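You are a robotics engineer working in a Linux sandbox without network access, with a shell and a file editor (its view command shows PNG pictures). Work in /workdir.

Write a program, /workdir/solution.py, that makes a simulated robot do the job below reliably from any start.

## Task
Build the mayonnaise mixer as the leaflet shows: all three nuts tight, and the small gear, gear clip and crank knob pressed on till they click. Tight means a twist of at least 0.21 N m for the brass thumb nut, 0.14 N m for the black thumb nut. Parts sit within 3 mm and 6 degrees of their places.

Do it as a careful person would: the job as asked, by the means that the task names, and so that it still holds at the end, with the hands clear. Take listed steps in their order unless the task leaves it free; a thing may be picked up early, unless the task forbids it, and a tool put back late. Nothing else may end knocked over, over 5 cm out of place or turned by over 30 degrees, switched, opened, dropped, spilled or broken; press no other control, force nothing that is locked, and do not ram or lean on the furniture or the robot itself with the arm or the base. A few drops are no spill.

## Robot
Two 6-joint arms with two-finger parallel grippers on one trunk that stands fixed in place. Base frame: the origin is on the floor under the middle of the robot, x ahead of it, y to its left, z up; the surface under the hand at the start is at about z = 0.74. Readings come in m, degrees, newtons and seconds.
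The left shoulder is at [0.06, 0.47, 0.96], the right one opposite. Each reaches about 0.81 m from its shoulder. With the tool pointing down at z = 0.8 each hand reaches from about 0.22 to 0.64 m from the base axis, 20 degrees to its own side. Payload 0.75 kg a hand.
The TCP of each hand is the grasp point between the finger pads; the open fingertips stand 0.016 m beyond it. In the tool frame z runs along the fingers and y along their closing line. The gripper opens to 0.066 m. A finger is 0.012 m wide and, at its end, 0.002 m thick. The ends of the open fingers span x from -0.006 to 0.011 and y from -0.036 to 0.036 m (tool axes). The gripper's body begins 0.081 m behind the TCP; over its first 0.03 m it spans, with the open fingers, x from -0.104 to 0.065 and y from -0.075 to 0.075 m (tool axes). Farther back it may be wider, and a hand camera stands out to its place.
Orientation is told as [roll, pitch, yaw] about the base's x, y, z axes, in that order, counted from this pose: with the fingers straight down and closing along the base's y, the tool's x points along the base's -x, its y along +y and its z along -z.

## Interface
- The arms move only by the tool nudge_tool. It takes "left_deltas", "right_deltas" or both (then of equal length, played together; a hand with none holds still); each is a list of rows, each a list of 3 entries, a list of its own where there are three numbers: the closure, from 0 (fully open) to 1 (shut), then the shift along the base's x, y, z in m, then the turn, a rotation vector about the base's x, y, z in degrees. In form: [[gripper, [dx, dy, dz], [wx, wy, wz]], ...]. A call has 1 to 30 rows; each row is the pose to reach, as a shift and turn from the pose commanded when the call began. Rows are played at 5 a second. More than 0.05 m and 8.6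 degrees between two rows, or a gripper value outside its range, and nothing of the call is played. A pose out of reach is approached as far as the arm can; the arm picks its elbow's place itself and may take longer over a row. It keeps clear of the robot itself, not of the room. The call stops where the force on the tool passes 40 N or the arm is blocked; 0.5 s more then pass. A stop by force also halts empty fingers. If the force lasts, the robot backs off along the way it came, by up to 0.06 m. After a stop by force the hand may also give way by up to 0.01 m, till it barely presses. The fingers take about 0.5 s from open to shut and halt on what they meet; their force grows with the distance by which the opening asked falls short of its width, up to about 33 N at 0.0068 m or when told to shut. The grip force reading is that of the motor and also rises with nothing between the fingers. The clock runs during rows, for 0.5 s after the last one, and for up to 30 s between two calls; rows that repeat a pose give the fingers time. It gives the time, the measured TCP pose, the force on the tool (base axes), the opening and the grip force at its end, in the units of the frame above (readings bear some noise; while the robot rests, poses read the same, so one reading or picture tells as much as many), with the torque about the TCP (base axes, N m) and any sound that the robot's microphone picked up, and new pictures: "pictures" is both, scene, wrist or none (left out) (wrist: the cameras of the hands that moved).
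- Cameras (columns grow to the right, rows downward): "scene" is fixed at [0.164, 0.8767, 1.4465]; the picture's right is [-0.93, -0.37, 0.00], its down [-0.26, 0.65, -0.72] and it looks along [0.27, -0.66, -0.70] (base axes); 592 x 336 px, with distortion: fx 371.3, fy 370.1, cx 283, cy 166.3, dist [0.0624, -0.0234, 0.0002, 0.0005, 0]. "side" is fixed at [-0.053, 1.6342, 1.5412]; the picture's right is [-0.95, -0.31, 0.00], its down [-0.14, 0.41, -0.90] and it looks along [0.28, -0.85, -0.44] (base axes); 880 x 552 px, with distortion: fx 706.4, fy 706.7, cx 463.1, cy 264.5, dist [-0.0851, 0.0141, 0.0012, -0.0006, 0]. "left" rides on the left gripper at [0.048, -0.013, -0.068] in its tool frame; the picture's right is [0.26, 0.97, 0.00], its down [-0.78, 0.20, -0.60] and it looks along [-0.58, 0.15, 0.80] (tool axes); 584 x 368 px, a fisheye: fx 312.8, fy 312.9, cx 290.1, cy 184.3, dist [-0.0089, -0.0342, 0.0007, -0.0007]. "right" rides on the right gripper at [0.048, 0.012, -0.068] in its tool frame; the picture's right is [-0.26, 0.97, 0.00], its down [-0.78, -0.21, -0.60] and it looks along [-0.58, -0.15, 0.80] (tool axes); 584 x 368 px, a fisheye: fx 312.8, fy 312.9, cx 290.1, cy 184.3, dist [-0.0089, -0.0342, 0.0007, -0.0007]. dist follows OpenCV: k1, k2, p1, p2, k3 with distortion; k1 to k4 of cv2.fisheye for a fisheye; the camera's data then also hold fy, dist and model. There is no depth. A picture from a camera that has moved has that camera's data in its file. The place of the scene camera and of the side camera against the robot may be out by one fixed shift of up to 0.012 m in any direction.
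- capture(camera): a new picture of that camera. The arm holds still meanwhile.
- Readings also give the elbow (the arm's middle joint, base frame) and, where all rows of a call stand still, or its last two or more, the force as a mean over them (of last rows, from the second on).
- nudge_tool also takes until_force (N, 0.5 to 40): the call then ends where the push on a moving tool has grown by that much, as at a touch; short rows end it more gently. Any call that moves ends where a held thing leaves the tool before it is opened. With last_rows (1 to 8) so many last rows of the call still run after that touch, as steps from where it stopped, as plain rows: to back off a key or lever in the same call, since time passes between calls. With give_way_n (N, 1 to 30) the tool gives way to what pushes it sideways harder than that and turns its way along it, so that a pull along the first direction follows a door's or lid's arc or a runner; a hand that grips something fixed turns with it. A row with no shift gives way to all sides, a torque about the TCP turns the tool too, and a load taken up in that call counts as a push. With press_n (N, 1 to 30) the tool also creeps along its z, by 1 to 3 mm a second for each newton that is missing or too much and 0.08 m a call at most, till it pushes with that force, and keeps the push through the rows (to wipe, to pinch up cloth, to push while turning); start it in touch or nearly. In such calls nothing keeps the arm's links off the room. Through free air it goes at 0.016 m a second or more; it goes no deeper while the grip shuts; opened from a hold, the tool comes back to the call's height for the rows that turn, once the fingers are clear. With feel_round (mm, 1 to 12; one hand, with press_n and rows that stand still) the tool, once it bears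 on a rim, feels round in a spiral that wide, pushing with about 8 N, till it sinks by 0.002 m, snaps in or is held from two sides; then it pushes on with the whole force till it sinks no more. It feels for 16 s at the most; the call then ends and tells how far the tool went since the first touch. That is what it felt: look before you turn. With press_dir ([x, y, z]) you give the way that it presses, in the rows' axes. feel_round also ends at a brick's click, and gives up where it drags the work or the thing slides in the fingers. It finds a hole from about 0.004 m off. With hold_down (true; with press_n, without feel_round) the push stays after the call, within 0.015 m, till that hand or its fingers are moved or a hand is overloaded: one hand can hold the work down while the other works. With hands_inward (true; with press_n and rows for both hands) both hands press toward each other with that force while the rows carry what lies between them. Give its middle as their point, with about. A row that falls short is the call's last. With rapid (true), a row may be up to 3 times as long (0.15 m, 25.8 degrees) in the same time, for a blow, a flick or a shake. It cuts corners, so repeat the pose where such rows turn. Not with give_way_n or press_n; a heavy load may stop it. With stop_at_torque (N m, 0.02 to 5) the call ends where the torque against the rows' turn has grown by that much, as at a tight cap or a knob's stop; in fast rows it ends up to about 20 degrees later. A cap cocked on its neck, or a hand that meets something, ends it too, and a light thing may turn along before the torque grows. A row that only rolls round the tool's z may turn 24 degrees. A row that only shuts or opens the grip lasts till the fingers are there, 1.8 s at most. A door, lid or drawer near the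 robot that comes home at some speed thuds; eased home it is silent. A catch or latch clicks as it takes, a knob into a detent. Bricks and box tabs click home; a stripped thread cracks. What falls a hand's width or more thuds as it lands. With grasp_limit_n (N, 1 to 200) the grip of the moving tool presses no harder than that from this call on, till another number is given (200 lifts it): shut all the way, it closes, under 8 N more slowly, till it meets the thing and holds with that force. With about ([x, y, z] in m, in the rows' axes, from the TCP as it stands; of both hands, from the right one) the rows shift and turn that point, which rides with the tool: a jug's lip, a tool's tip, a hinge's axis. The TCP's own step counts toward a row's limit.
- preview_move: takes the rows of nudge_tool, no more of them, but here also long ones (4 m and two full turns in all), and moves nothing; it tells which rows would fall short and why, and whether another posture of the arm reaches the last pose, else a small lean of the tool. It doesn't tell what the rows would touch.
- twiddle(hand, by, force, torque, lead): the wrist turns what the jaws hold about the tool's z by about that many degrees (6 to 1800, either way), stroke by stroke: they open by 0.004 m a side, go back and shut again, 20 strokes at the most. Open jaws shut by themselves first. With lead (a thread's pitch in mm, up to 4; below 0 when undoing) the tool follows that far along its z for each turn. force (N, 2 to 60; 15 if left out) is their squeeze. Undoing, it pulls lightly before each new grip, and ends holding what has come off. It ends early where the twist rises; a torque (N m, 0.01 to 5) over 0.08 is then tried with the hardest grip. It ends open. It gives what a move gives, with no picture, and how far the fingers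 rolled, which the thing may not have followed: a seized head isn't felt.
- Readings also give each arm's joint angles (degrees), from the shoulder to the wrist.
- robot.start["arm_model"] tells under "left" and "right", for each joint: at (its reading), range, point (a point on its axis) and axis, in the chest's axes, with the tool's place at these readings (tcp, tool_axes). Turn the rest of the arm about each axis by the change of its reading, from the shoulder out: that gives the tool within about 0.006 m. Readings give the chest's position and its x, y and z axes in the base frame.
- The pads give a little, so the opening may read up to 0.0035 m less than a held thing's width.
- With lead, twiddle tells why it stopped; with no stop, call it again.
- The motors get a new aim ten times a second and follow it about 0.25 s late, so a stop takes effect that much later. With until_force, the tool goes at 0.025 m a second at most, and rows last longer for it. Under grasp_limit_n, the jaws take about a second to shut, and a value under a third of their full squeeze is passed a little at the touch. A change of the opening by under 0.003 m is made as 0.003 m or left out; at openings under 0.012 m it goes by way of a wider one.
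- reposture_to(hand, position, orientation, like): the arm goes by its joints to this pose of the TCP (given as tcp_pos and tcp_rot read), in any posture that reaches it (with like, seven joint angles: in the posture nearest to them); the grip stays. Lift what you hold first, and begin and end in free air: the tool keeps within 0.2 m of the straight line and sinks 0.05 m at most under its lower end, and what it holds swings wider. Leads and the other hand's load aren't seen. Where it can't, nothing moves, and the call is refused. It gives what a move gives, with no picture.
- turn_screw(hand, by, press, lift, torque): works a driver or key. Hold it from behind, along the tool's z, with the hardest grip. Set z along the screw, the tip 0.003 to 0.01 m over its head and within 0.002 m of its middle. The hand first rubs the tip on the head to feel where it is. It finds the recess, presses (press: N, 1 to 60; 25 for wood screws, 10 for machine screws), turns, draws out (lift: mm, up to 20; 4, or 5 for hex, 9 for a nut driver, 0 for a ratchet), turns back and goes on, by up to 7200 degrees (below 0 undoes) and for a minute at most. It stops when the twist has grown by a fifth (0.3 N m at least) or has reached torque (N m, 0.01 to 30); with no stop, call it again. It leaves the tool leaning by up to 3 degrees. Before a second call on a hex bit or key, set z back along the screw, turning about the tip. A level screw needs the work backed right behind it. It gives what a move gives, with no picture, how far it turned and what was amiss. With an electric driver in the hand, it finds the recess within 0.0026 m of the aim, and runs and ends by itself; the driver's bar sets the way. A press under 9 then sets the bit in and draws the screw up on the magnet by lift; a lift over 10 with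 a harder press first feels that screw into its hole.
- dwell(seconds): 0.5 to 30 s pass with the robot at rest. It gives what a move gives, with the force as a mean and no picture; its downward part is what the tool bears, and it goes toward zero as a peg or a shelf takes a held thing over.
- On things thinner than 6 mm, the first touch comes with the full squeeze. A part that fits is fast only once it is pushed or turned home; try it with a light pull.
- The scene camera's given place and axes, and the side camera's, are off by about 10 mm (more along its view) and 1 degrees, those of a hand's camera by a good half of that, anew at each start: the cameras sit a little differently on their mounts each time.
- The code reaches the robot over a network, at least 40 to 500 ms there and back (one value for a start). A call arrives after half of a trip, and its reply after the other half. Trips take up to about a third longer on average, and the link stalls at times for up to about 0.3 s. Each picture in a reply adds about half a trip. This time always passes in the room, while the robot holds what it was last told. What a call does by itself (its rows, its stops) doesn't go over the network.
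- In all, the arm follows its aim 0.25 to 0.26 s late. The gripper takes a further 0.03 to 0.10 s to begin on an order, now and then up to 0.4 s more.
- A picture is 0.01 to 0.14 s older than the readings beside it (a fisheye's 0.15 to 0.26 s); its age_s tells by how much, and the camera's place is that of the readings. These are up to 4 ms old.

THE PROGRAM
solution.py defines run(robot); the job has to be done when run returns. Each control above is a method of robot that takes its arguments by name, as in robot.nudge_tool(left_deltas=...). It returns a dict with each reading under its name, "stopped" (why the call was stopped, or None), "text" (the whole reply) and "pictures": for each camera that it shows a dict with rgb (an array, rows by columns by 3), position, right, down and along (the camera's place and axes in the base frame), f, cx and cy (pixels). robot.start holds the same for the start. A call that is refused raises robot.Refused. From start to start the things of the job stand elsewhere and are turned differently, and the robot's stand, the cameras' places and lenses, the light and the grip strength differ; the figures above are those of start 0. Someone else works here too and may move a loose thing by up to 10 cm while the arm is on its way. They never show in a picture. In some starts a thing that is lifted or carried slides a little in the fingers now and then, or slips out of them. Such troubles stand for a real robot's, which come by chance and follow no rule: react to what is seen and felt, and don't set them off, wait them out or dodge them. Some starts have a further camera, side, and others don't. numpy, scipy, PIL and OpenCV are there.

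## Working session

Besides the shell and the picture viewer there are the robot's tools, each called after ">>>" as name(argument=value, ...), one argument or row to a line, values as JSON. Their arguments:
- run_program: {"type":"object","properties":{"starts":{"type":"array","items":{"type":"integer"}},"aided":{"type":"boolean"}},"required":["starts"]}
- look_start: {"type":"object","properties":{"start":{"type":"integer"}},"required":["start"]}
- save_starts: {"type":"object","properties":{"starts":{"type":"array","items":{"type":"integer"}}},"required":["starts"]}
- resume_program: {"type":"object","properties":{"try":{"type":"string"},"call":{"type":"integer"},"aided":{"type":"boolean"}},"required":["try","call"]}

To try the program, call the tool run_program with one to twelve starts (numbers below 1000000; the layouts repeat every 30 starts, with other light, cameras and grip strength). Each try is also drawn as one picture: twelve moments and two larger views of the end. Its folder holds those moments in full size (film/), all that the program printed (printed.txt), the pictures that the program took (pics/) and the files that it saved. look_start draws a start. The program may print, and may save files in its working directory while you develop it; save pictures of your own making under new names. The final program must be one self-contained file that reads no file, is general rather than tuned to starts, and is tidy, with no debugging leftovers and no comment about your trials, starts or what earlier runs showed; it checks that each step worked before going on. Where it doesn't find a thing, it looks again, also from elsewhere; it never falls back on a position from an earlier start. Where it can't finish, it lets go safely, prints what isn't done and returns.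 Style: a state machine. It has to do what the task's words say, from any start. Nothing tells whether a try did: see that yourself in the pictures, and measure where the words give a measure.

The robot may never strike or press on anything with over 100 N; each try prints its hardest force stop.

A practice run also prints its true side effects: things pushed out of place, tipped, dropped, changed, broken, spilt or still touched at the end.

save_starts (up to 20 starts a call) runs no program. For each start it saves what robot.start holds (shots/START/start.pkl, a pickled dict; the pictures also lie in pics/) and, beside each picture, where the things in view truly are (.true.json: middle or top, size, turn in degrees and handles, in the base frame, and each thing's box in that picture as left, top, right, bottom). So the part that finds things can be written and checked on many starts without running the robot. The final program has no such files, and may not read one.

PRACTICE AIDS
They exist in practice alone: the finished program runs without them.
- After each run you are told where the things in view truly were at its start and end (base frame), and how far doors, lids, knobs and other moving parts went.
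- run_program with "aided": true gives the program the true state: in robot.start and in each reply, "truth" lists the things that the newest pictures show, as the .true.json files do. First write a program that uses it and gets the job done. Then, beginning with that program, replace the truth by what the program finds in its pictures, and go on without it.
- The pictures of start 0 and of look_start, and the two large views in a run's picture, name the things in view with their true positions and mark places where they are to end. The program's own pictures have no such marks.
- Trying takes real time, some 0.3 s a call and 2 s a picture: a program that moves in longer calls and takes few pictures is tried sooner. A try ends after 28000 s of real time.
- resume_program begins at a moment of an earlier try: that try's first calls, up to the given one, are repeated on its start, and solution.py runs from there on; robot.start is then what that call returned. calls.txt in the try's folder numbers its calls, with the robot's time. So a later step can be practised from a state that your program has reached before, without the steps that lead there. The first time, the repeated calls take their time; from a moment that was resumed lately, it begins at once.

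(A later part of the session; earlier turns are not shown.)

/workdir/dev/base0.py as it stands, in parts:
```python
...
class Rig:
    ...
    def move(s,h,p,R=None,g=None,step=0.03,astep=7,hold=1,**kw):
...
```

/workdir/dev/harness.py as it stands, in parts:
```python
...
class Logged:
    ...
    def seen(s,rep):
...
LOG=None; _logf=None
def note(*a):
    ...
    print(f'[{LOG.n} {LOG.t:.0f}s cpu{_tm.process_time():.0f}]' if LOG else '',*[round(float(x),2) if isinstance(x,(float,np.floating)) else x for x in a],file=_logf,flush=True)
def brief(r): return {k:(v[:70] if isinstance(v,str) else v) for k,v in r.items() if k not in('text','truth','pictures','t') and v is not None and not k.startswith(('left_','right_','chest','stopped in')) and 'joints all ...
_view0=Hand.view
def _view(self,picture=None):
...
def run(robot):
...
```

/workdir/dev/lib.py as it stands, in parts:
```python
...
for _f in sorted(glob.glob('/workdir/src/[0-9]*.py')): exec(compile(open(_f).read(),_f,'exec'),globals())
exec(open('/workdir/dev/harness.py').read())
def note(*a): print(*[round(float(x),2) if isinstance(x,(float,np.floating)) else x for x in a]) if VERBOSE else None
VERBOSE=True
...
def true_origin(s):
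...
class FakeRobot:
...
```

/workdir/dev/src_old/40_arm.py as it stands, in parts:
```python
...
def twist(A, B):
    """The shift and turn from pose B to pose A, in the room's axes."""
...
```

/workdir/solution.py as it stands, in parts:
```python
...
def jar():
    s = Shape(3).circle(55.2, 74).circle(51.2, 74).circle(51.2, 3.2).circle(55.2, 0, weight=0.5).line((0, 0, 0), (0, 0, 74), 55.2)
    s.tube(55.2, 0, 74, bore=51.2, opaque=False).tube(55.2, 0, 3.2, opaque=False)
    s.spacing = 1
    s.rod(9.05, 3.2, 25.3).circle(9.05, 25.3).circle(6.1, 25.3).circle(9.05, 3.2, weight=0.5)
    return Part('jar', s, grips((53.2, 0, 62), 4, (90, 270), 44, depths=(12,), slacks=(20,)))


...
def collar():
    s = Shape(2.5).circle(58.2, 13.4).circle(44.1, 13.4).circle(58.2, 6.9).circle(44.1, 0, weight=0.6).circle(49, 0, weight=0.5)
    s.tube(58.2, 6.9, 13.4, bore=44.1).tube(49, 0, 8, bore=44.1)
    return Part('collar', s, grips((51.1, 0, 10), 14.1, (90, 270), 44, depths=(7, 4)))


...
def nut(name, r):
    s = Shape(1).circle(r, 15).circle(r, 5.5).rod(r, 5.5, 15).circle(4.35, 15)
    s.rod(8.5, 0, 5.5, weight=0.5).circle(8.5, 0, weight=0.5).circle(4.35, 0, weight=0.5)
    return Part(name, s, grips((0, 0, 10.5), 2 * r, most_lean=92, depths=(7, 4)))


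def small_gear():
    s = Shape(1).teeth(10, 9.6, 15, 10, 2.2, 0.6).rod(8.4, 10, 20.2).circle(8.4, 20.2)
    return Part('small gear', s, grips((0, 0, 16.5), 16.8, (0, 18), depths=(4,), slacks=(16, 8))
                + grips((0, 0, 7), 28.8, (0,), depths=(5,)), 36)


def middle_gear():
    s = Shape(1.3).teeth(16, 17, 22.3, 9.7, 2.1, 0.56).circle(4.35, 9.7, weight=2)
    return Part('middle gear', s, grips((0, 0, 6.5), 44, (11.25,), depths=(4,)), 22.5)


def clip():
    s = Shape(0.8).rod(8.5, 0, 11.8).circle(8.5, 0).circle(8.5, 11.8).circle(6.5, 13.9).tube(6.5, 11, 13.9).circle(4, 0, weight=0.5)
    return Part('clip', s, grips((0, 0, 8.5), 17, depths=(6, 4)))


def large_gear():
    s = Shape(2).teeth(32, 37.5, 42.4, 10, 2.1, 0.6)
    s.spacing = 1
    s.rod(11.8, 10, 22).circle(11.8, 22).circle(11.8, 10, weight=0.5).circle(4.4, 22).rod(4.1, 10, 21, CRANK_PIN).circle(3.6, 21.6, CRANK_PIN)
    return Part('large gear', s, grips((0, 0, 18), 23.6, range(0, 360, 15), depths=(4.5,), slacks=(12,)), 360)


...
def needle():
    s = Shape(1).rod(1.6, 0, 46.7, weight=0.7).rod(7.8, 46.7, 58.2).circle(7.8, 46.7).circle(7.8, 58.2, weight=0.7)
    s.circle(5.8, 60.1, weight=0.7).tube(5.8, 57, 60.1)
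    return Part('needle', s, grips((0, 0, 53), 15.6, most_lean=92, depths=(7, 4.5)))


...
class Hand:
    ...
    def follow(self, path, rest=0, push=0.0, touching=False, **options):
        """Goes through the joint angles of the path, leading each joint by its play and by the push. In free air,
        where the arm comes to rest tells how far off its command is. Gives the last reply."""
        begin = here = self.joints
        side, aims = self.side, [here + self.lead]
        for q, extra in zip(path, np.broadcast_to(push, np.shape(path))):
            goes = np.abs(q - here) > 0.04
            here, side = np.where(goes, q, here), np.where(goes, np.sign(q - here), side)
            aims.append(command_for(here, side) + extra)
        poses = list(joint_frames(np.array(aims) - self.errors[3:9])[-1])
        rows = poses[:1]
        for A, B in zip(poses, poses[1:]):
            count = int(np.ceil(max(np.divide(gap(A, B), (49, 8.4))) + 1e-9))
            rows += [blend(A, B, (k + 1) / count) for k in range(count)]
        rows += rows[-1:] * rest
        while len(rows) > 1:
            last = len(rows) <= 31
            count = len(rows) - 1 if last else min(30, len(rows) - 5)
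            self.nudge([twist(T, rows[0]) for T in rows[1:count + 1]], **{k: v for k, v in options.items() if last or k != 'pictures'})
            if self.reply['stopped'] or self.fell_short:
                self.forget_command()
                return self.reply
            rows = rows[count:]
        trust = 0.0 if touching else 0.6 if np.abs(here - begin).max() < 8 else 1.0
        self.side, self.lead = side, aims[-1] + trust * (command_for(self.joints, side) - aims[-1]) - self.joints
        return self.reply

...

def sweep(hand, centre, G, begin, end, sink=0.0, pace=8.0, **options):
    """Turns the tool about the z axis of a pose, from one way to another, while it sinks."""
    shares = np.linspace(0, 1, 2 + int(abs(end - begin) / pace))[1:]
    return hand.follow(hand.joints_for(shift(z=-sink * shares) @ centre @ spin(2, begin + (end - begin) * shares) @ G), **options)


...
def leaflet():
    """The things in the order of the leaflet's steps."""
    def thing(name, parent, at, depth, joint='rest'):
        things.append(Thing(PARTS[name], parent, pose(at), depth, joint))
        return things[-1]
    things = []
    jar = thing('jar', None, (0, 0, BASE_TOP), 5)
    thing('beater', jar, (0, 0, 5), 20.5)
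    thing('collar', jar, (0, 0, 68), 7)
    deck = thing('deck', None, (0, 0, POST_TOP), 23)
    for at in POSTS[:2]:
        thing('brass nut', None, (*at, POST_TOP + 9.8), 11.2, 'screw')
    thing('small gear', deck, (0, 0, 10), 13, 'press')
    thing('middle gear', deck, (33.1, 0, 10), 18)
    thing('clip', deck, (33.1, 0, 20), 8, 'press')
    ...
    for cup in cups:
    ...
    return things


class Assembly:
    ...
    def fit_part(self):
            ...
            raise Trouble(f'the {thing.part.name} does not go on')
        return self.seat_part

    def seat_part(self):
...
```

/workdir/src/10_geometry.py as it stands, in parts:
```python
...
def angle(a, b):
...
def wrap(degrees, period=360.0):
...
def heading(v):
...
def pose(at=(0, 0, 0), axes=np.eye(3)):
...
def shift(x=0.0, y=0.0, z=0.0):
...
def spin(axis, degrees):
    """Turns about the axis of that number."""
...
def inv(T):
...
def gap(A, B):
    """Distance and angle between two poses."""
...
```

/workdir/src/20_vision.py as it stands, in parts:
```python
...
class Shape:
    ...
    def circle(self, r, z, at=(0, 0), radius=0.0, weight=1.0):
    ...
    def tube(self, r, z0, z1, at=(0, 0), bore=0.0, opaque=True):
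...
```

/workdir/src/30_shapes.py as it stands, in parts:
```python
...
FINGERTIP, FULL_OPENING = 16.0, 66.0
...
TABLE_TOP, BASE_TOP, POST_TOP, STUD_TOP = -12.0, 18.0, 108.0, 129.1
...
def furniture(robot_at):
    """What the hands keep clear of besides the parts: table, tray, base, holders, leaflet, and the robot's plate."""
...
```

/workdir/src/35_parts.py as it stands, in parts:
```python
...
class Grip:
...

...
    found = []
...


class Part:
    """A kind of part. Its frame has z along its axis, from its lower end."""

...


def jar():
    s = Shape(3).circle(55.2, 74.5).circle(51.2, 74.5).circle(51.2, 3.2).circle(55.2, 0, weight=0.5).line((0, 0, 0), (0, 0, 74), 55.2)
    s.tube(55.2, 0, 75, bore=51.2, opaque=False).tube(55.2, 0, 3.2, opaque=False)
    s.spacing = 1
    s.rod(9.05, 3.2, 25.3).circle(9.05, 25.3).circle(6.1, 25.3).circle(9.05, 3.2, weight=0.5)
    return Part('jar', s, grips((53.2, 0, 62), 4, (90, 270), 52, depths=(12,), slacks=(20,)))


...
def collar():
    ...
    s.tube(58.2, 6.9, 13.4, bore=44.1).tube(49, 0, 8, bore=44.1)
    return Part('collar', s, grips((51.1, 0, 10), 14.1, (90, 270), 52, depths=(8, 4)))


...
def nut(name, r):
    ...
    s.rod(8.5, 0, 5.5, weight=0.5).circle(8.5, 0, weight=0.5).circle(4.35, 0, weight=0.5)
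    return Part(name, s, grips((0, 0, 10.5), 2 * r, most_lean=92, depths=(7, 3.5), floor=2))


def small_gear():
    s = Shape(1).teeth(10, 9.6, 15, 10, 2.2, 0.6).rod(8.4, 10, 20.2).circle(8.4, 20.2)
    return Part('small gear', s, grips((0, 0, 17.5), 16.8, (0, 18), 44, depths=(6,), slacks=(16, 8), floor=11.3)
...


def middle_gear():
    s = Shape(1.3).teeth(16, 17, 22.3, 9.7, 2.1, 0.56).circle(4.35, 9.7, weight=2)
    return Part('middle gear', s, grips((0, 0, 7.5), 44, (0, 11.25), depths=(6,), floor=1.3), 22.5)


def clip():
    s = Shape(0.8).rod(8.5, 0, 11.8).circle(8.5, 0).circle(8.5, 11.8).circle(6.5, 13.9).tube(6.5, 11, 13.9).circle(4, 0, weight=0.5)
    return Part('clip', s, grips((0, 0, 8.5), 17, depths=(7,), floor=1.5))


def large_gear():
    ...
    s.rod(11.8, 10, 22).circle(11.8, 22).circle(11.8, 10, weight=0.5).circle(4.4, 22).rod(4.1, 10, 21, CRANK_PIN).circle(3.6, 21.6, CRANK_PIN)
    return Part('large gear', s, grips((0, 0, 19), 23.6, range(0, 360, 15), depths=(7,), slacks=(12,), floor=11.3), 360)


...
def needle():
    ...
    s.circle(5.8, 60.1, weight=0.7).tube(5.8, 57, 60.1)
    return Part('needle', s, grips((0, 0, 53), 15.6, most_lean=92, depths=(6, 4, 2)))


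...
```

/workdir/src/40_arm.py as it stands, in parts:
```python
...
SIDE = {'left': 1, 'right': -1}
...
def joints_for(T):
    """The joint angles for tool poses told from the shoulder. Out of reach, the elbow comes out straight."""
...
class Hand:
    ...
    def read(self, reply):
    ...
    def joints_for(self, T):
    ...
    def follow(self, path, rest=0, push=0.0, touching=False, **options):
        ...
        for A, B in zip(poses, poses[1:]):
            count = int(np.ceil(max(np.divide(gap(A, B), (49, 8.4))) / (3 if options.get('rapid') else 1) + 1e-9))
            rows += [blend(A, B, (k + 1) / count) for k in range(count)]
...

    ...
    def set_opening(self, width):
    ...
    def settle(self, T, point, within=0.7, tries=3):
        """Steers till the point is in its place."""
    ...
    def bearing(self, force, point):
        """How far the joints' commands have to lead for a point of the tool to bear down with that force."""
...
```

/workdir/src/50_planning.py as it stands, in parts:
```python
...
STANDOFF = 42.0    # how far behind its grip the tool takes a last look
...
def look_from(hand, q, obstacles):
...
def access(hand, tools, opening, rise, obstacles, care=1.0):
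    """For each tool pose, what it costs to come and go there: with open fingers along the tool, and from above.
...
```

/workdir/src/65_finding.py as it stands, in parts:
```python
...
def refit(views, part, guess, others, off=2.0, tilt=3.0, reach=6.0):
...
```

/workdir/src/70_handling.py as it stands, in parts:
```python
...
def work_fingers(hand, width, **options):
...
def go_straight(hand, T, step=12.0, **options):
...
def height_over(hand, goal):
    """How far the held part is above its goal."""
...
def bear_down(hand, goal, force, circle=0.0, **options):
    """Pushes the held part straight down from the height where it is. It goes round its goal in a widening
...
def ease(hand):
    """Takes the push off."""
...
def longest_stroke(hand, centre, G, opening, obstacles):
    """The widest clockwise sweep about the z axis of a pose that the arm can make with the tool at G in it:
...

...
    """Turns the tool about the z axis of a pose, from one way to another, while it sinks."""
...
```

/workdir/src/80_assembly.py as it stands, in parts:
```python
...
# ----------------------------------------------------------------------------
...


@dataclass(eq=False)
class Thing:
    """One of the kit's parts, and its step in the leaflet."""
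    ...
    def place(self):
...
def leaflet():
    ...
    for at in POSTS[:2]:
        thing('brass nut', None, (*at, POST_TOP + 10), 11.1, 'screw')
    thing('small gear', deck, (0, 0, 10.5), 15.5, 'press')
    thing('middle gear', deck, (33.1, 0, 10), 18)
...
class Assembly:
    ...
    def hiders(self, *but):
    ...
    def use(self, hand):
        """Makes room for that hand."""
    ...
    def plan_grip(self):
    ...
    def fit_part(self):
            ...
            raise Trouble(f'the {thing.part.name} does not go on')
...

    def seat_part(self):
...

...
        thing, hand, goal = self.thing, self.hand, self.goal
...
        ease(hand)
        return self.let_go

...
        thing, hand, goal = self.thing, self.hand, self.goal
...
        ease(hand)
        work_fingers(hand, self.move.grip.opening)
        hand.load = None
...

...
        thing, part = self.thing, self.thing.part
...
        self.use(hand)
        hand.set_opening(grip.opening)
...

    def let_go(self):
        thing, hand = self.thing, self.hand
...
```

```bash
cd /workdir && grep -v STATE runs/016_start20/log.txt | cut -c1-420 | sed 's/array//g' | head -50
```

```text
[172 539s cpu1] limit 12 9.6 [0.08, 0.11, 0.03] 25.0
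[173 541s cpu1]   cmd -397.66 is 0.88 [-0.13, -0.08, 0.24] [1.1, 1.3, -3.1] {} 
[174 542s cpu1]   cmd -398.66 is 1.18 [-0.02, -0.12, 0.32] [-5.1, -8.0, 1.3] {} 
[175 544s cpu1]   cmd -400.66 is 1.1 [-0.01, -0.06, 0.31] [-5.5, -7.5, 2.2] {} 
[177 546s cpu1]   cmd -404.66 is 1.02 [-0.12, 0.01, 0.23] [-3.8, -5.0, 2.9] {} 25.0
[179 550s cpu1]   cmd -414.66 is 0.21 [-0.1, 0.04, 0.21] [-2.6, -3.9, 4.3] {} 24.0
[184 556s cpu1] limit 20 19.1 [-0.13, -0.09, 0.05] 25.0
[185 558s cpu1]   cmd -415.66 is 0.43 [0.15, -0.02, 0.16] [-7.3, -10.5, 2.9] {} 
[186 560s cpu1]   cmd -416.66 is 0.31 [0.02, -0.12, 0.16] [-6.9, -7.7, 2.6] {} 
[187 562s cpu1]   cmd -418.66 is 0.56 [0.0, -0.1, 0.18] [-9.1, -10.4, 1.9] {} 
[189 564s cpu1]   cmd -422.66 is 0.29 [0.01, -0.11, 0.11] [-9.4, -11.2, 2.7] {} 25.0
[191 567s cpu1]   cmd -432.66 is 0.57 [0.05, -0.07, 0.34] [-9.3, -11.4, 2.1] {} 24.0
[196 574s cpu1] limit 27 26.1 [0.09, -0.15, 0.13] 24.0
[197 576s cpu1]   cmd -433.66 is 0.7 [0.24, 0.05, 0.34] [-8.7, -9.5, 0.2] {} 
[198 578s cpu1]   cmd -434.66 is 0.97 [0.04, 0.11, 0.38] [-1.7, -1.3, 2.5] {} 
[199 579s cpu1]   cmd -436.66 is 0.55 [0.04, -0.18, 0.35] [-10.0, -10.6, 0.5] {} 
[201 581s cpu1]   cmd -440.66 is 0.63 [0.03, -0.17, 0.27] [-9.9, -12.7, -0.1] {} 24.0
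[203 584s cpu1]   cmd -450.66 is 0.27 [0.05, -0.07, 0.13] [-11.1, -11.4, 0.8] {} 24.0
[206 588s cpu1] limit 200 32.5 [-0.08, -0.16, 0.01] 24.0
[207 591s cpu1]   cmd -451.66 is 0.34 [0.02, -0.11, 0.12] [-9.6, -11.2, 0.6] {} 
[208 592s cpu1]   cmd -452.66 is 0.03 [-0.12, 0.13, 0.11] [-4.3, -4.9, 3.9] {} 
[209 594s cpu1]   cmd -454.66 is 0.53 [-0.13, 0.01, 0.21] [-1.3, -0.3, 4.4] {} 
[211 596s cpu2]   cmd -458.66 is 0.65 [0.12, -0.11, 0.34] [-5.8, -6.0, 1.3] {} 24.0
[213 599s cpu2]   cmd -468.66 is 0.85 [0.01, -0.16, 0.47] [-9.0, -10.6, 0.9] {} 21.0
[215 603s cpu2]   cmd -528.66 is 1.92 [0.06, -0.03, -0.08] [-0.8, 0.4, -1.2] {'stopped': 'stopped in row 9 (right hand): the held thing left the tool; the commanded pose is now the measured one'} 18.0
[218 609s cpu2] twiddle 0.21 {'stopped': 'the jaws are shut, and hold nothing', 'fingers rolled': 0.0, 'strokes': 0} 18.0
[220 612s cpu2] twiddle 0.3 {'stopped': 'the jaws are shut, and hold nothing', 'fingers rolled': 0.0, 'strokes': 0} 18.0
[222 615s cpu2] twiddle 0.4 {'stopped': 'the jaws are shut, and hold nothing', 'fingers rolled': 0.0, 'strokes': 0} 18.0
[224 618s cpu2] twiddle 0.5 {'stopped': 'the jaws are shut, and hold nothing', 'fingers rolled': 0.0, 'strokes': 0} 18.0
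[226 622s cpu2] twiddle 0.7 {'stopped': 'the jaws are shut, and hold nothing', 'fingers rolled': 0.0, 'strokes': 0} 18.0
```

```bash
cd /workdir
python3 - <<'E'
p='src/35_parts.py'; s=open(p).read()
a=s.index("def grips("); b=s.index("class Part:")
s=s[:a]+'''def grips(touch, width, ways=(0,), most_lean=60, cost=0.0, depths=(10, 6), slacks=(14, 7), floor=-99.0):
    """The ways to take a part at one spot: closing across each of these ways, leaning, more or less deep, but
    with no corner of the fingertips under the floor."""
    found = []
    for lean in (lean for a in (0, 10, 20, 28, 36, 44, 52, 60, 68, 76, 84, 92) if a <= most_lean for lean in {a, -a}):
        sin, cos = abs(np.sin(np.radians(lean))), max(np.cos(np.radians(lean)), 0.01)
        deepest = (touch[2] - floor - 7.5 * sin) / cos
        for depth in sorted({min(depth, deepest) for depth in depths if deepest > 1}):
            found += [Grip(pose(touch) @ spin(2, way) @ spin(1, 180 + lean) @ shift(x=-1.5, z=depth - FINGERTIP), np.array(touch, float),
                           width, min(width + slack, FULL_OPENING), cost + (lean / 55) ** 2 + 2 / (depth + 1) + 4 / slack)
                      for way in ways for slack in slacks]
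    return found


'''+s[b:]
s=s.replace("grips((51.1, 0, 10), 14.1, (90, 270), 44, depths=(7, 4))","grips((51.1, 0, 10), 14.1, (90, 270), 52, depths=(8, 4))")
s=s.replace("(90, 270), 44, depths=(12,)","(90, 270), 52, depths=(12,)")
s=s.replace("grips((0, 0, 10.5), 2 * r, most_lean=92, depths=(7, 4))","grips((0, 0, 10.5), 2 * r, most_lean=92, depths=(7, 3.5), floor=2)")
s=s.replace('''grips((0, 0, 16.5), 16.8, (0, 18), depths=(4,), slacks=(16, 8))
                + grips((0, 0, 7), 28.8, (0,), depths=(5,)), 36)''','''grips((0, 0, 17.5), 16.8, (0, 18), 44, depths=(6,), slacks=(16, 8), floor=11.3)
                + grips((0, 0, 7.5), 28.8, (0,), 36, 0.5, depths=(6,), floor=1.3), 36)''')
s=s.replace("grips((0, 0, 6.5), 44, (11.25,), depths=(4,))","grips((0, 0, 7.5), 44, (0, 11.25), depths=(6,), floor=1.3)")
s=s.replace("grips((0, 0, 8.5), 17, depths=(6, 4))","grips((0, 0, 8.5), 17, depths=(7,), floor=1.5)")
s=s.replace("grips((0, 0, 18), 23.6, range(0, 360, 15), depths=(4.5,), slacks=(12,))","grips((0, 0, 19), 23.6, range(0, 360, 15), depths=(7,), slacks=(12,), floor=11.3)")
s=s.replace("most_lean=92, depths=(7, 4.5))","most_lean=92, depths=(6, 4, 2))")
s=s.replace("circle(55.2, 74).circle(51.2, 74)","circle(55.2, 74.5).circle(51.2, 74.5)").replace("s.tube(55.2, 0, 74,","s.tube(55.2, 0, 75,")
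open(p,'w').write(s)

p='src/70_handling.py'; s=open(p).read()
s=s.replace("def sweep(hand, centre, G, begin, end, sink=0.0, pace=8.0, **options):","def sweep(hand, centre, G, begin, end, sink=0.0, pace=7.8, **options):")
open(p,'w').write(s)
p='src/40_arm.py'; s=open(p).read()
s=s.replace("np.divide(gap(A, B), (49, 8.4))) + 1e-9))","np.divide(gap(A, B), (49, 8.4))) / (3 if options.get('rapid') else 1) + 1e-9))")
open(p,'w').write(s)

p='src/80_assembly.py'; s=open(p).read()
s=s.replace("(*at, POST_TOP + 9.8), 11.2, 'screw')","(*at, POST_TOP + 10), 11.1, 'screw')").replace("(0, 0, 10), 13, 'press')","(0, 0, 10.5), 15.5, 'press')")
s=s.replace("        return self.seat_part\n","        return {'rest': self.seat_part, 'press': self.press_part, 'screw': self.start_nut}[thing.joint]\n")
s=s.replace("    def let_go(",'''    def press_part(self):
        thing, hand, goal = self.thing, self.hand, self.goal
        for force in (4, 8, 12, 16, 20):
            reply = bear_down(hand, goal, force, rest=3)
            note('press', force, twist(hand.tool @ hand.load[1], goal), reply[hand.name + '_contact_force'], brief(reply), hand.view() and self.truth_of(thing))
        ease(hand)
        return self.let_go

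    def start_nut(self):
        thing, hand, goal = self.thing, self.hand, self.goal
        centre = shift(z=height_over(hand, goal)) @ goal
        G = inv(hand.load[1])
        begin, length = longest_stroke(hand, centre, G, self.move.grip.width, self.obstacles(thing))
        self.turned = float(np.clip(length - begin % 360, 0, 180))
        note('first stroke', begin, length, self.turned, height_over(hand, goal))
        if self.turned:
            sweep(hand, centre, G, 0, -self.turned, PITCH * self.turned / 360, touching=True, push=hand.bearing(2, hand.load[1][:3, 3]))
        thing.pose = shift(z=THREAD - PITCH * self.turned / 360) @ goal
        ease(hand)
        work_fingers(hand, self.move.grip.opening)
        hand.load = None
        go_straight(hand, hand.tool @ shift(z=-STANDOFF))
        return self.turn_nut

    def turn_nut(self):
        thing, part = self.thing, self.thing.part
        obstacles = self.obstacles(thing)
        hand, grip, (begin, length) = max(
            ((hand, grip, longest_stroke(hand, thing.pose, grip.pose, grip.opening, obstacles))
             for hand in self.hands for grip in part.grips if grip.opening > grip.width + 10),
            key=lambda way: way[2][1] - 60 * way[1].cost + 20 * (way[0] is self.hand))
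        note('strokes', hand.name, angle(grip.pose[:3, 2], -Z), length)
        self.use(hand)
        hand.set_opening(grip.opening)
        centre = thing.pose
        view = look_from(hand, hand.joints_for(centre @ spin(2, begin) @ grip.pose @ shift(z=-STANDOFF)), self.obstacles())
        fit = refit([view], part, centre, self.hiders(thing), 1.0, 0.5)
        note('nut', fit.score, twist(fit.pose, centre))
        centre = pose((*fit.pose[:2, 3], centre[2, 3]), centre[:3, :3])
        go_straight(hand, centre @ spin(2, begin) @ grip.pose, 6)
        squeeze, torque = TWISTS[part.name]
        while self.turned < 2700:
            hand.settle(centre @ spin(2, begin) @ grip.pose, (0, 0, 10), 1.2, 2)
            work_fingers(hand, 0, grasp_limit_n=squeeze)
            reply = sweep(hand, centre, grip.pose, begin, begin - length, PITCH * length / 360, touching=True, stop_at_torque=torque)
            turned = wrap(begin - length / 2 - heading((inv(centre) @ hand.tool @ inv(grip.pose))[:3, 0])) + length / 2
            self.turned += turned
            centre = shift(z=-PITCH * turned / 360) @ centre
            note('stroke', turned, self.turned, twist(hand.tool, centre @ spin(2, begin - turned) @ grip.pose)[:3], reply[hand.name + '_torque'], hand.opening, brief(reply))
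            work_fingers(hand, grip.opening, grasp_limit_n=200)
            if reply['stopped'] and self.turned > 1700:
                break
            sweep(hand, centre, grip.pose, begin - turned, begin, pace=16, rapid=True)
        self.goal = thing.place
        self.move.grip = grip
        return self.let_go

    def let_go(''')
s=s.replace("@dataclass(eq=False)\nclass Thing","PITCH, THREAD = 1.25, 7.5\nTWISTS = {'brass nut': (22, 0.25), 'black nut': (18, 0.18)}\n\n\n@dataclass(eq=False)\nclass Thing")
open(p,'w').write(s)
p='dev/harness.py'; s=open(p).read()
s=s.replace("_view0=Hand.view","""def brief(r): return {k:(v[:70] if isinstance(v,str) else v) for k,v in r.items() if k not in('text','truth','pictures','t') and v is not None and not k.startswith(('left_','right_','chest','stopped in')) and 'joints allow' not in k}
_view0=Hand.view""")
open(p,'w').write(s)
E
cat > dev/plan_test.py <<'E'
exec(open('/workdir/dev/lib.py').read())
exec(open('/workdir/dev/aid.py').read())
for st in map(int,sys.argv[1:]):
    r=FakeRobot(st); LOG=Logged(r); O=true_origin(st)
    tr={}
    for f in glob.glob(f'/workdir/shots/{st}/pics/*.true.json'):
        for t in json.load(open(f))['things']: tr[(t['name'],tuple(t['centre']))]=t
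    LOG.first=list(tr.values()); LOG.seen(dict(truth=LOG.first))
    job=Assembly(LOG); job.hands=[Hand(LOG,n,O) for n in SIDE]; job.furniture=furniture(-O)
    job.survey()
    out=[]; t0=time.time()
    for th in job.things:
        job.thing=th; VERBOSE=False
        try: job.plan_grip(); m=job.move; out.append(f'{m.hand.name[0]}{angle(m.grip.pose[:3,2],-Z):.0f}/{m.cost:.1f}'.ljust(8))
        except Trouble:
            P=th.part; e=[min(access(h,th.place@P.spins@g.pose,g.opening,th.depth+15,job.obstacles(th)+[(P.shape,th.place)]).min() for g in P.grips)<99 for h in job.hands]
            b=[min(access(h,th.pose@P.spins@g.pose,g.opening,30,job.obstacles()).min() for g in P.grips)<99 for h in job.hands]
            out.append(('--'+''.join(c for c,x in zip('lr',b) if x)+'>'+''.join(c for c,x in zip('lr',e) if x)).ljust(8))
        th.pose=th.place
    print(str(st).ljust(2),*out,f'{time.time()-t0:.0f}s')
E
cat > dev/m1.py <<'E'
exec(open('/workdir/dev/aid.py').read())
def main(robot):
    job,state=begin(robot)
    job.run(state)
E
python3 dev/plan_test.py 0 1 5 7 9 16 20 21 24 28
```

```text
0  l10/1.9  l20/2.3  l10/2.2  r36/4.0  r44/4.7  r44/3.6  r36/3.7  r44/4.8  l20/3.7  l44/5.5  l36/3.2  l68/4.5  l10/2.0  l20/2.3  l44/5.7  l36/5.3  6s
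1  l36/3.2  r36/2.6  l36/3.5  r20/3.6  r36/3.4  r10/2.4  r20/3.1  r36/4.0  r28/4.1  r44/5.1  r44/3.8  r52/3.7  l36/2.7  l44/3.9  --l>lr   --l>lr   8s
5  l36/3.5  r28/2.4  l36/3.8  r0/2.6   r20/2.5  r36/3.5  r36/5.2  r20/2.3  r20/3.7  r28/4.4  r28/2.8  r84/6.6  l36/2.8  l44/4.1  l44/5.7  --lr>lr  8s
7  l28/2.3  l36/2.7  l28/2.9  r28/3.7  l20/2.5  r28/3.7  r28/3.6  r36/4.6  r36/4.7  r52/6.9  r52/4.6  -->lr    l28/2.4  l36/2.9  l28/3.5  l44/5.6  7s
9  r28/3.1  r10/2.0  l44/5.4  r0/2.2   r10/2.5  r0/2.2   r10/2.4  r20/2.6  r10/3.6  r20/4.2  r20/2.7  r28/2.4  l52/3.5  --l>r    --l>lr   --lr>r   9s
16 l10/1.9  l20/2.2  l10/2.3  r10/2.7  r28/3.2  r0/2.2   r20/3.2  r28/3.6  l20/3.8  l36/5.2  r28/3.6  l36/3.2  l10/2.1  l68/4.8  l10/2.7  --l>lr   8s
20 r20/2.5  r10/2.0  l44/4.2  r0/2.1   r10/2.4  r10/2.2  r10/2.5  -->r     r20/3.7  r0/3.7   r20/2.7  r20/2.2  l44/3.0  l52/5.0  l36/7.8  -->r     7s
21 r20/2.4  r0/2.0   --l>r    r0/2.1   r0/2.3   r10/2.2  -->r     r36/4.0  r20/3.7  r10/4.1  r20/3.0  r20/2.3  l52/5.2  --l>r    -->r     --lr>r   12s
24 l36/3.2  l44/3.2  l36/3.2  r44/4.3  r52/5.2  r28/2.8  r36/4.4  -->lr    r44/5.4  --r>     --lr>lr  --lr>    l60/3.9  l44/4.0  l44/5.6  l44/5.7  9s
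28 r20/2.5  r10/2.0  l44/4.2  r0/2.1   r10/2.4  r60/4.2  r10/2.4  r0/2.7   r0/3.5   r0/3.7   r20/2.5  r20/2.2  l84/5.4  l52/5.0  l36/5.5  --lr>r   8s
```

```bash
cd /workdir && wc -l src/*.py dev/*.py && ls runs
```

```text
   107 src/10_geometry.py
   322 src/20_vision.py
    75 src/30_shapes.py
   125 src/35_parts.py
   218 src/40_arm.py
   119 src/50_planning.py
    96 src/60_calibration.py
    45 src/65_finding.py
   107 src/70_handling.py
   260 src/80_assembly.py
    48 dev/aid.py
    24 dev/an_lag.py
    50 dev/an_lag2.py
    68 dev/base0.py
    22 dev/build.py
    56 dev/cal_base.py
    18 dev/cal_base2.py
     9 dev/cal_base3.py
    12 dev/cal_base4.py
    29 dev/cal_base5.py
    34 dev/cal_base6.py
    44 dev/cal_finger.py
    86 dev/cal_parts.py
    17 dev/closeups.py
    60 dev/harness.py
   124 dev/lib.py
     4 dev/m1.py
    18 dev/m2.py
    39 dev/m_close.py
    23 dev/m_stair.py
    15 dev/mont.py
    56 dev/old_arm.py
    20 dev/plan_test.py
    14 dev/t.py
  2364 total
003_start0
004_start0
005_start0
005_start1
005_start6
006_start0
006_start6
007_start0
008_start0
008_start16
008_start22
008_start3
009_start20
009_start28
009_start3
010_start3
011_start3
012_start20
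013_start20
014_start20
015_start20
016_start20
```

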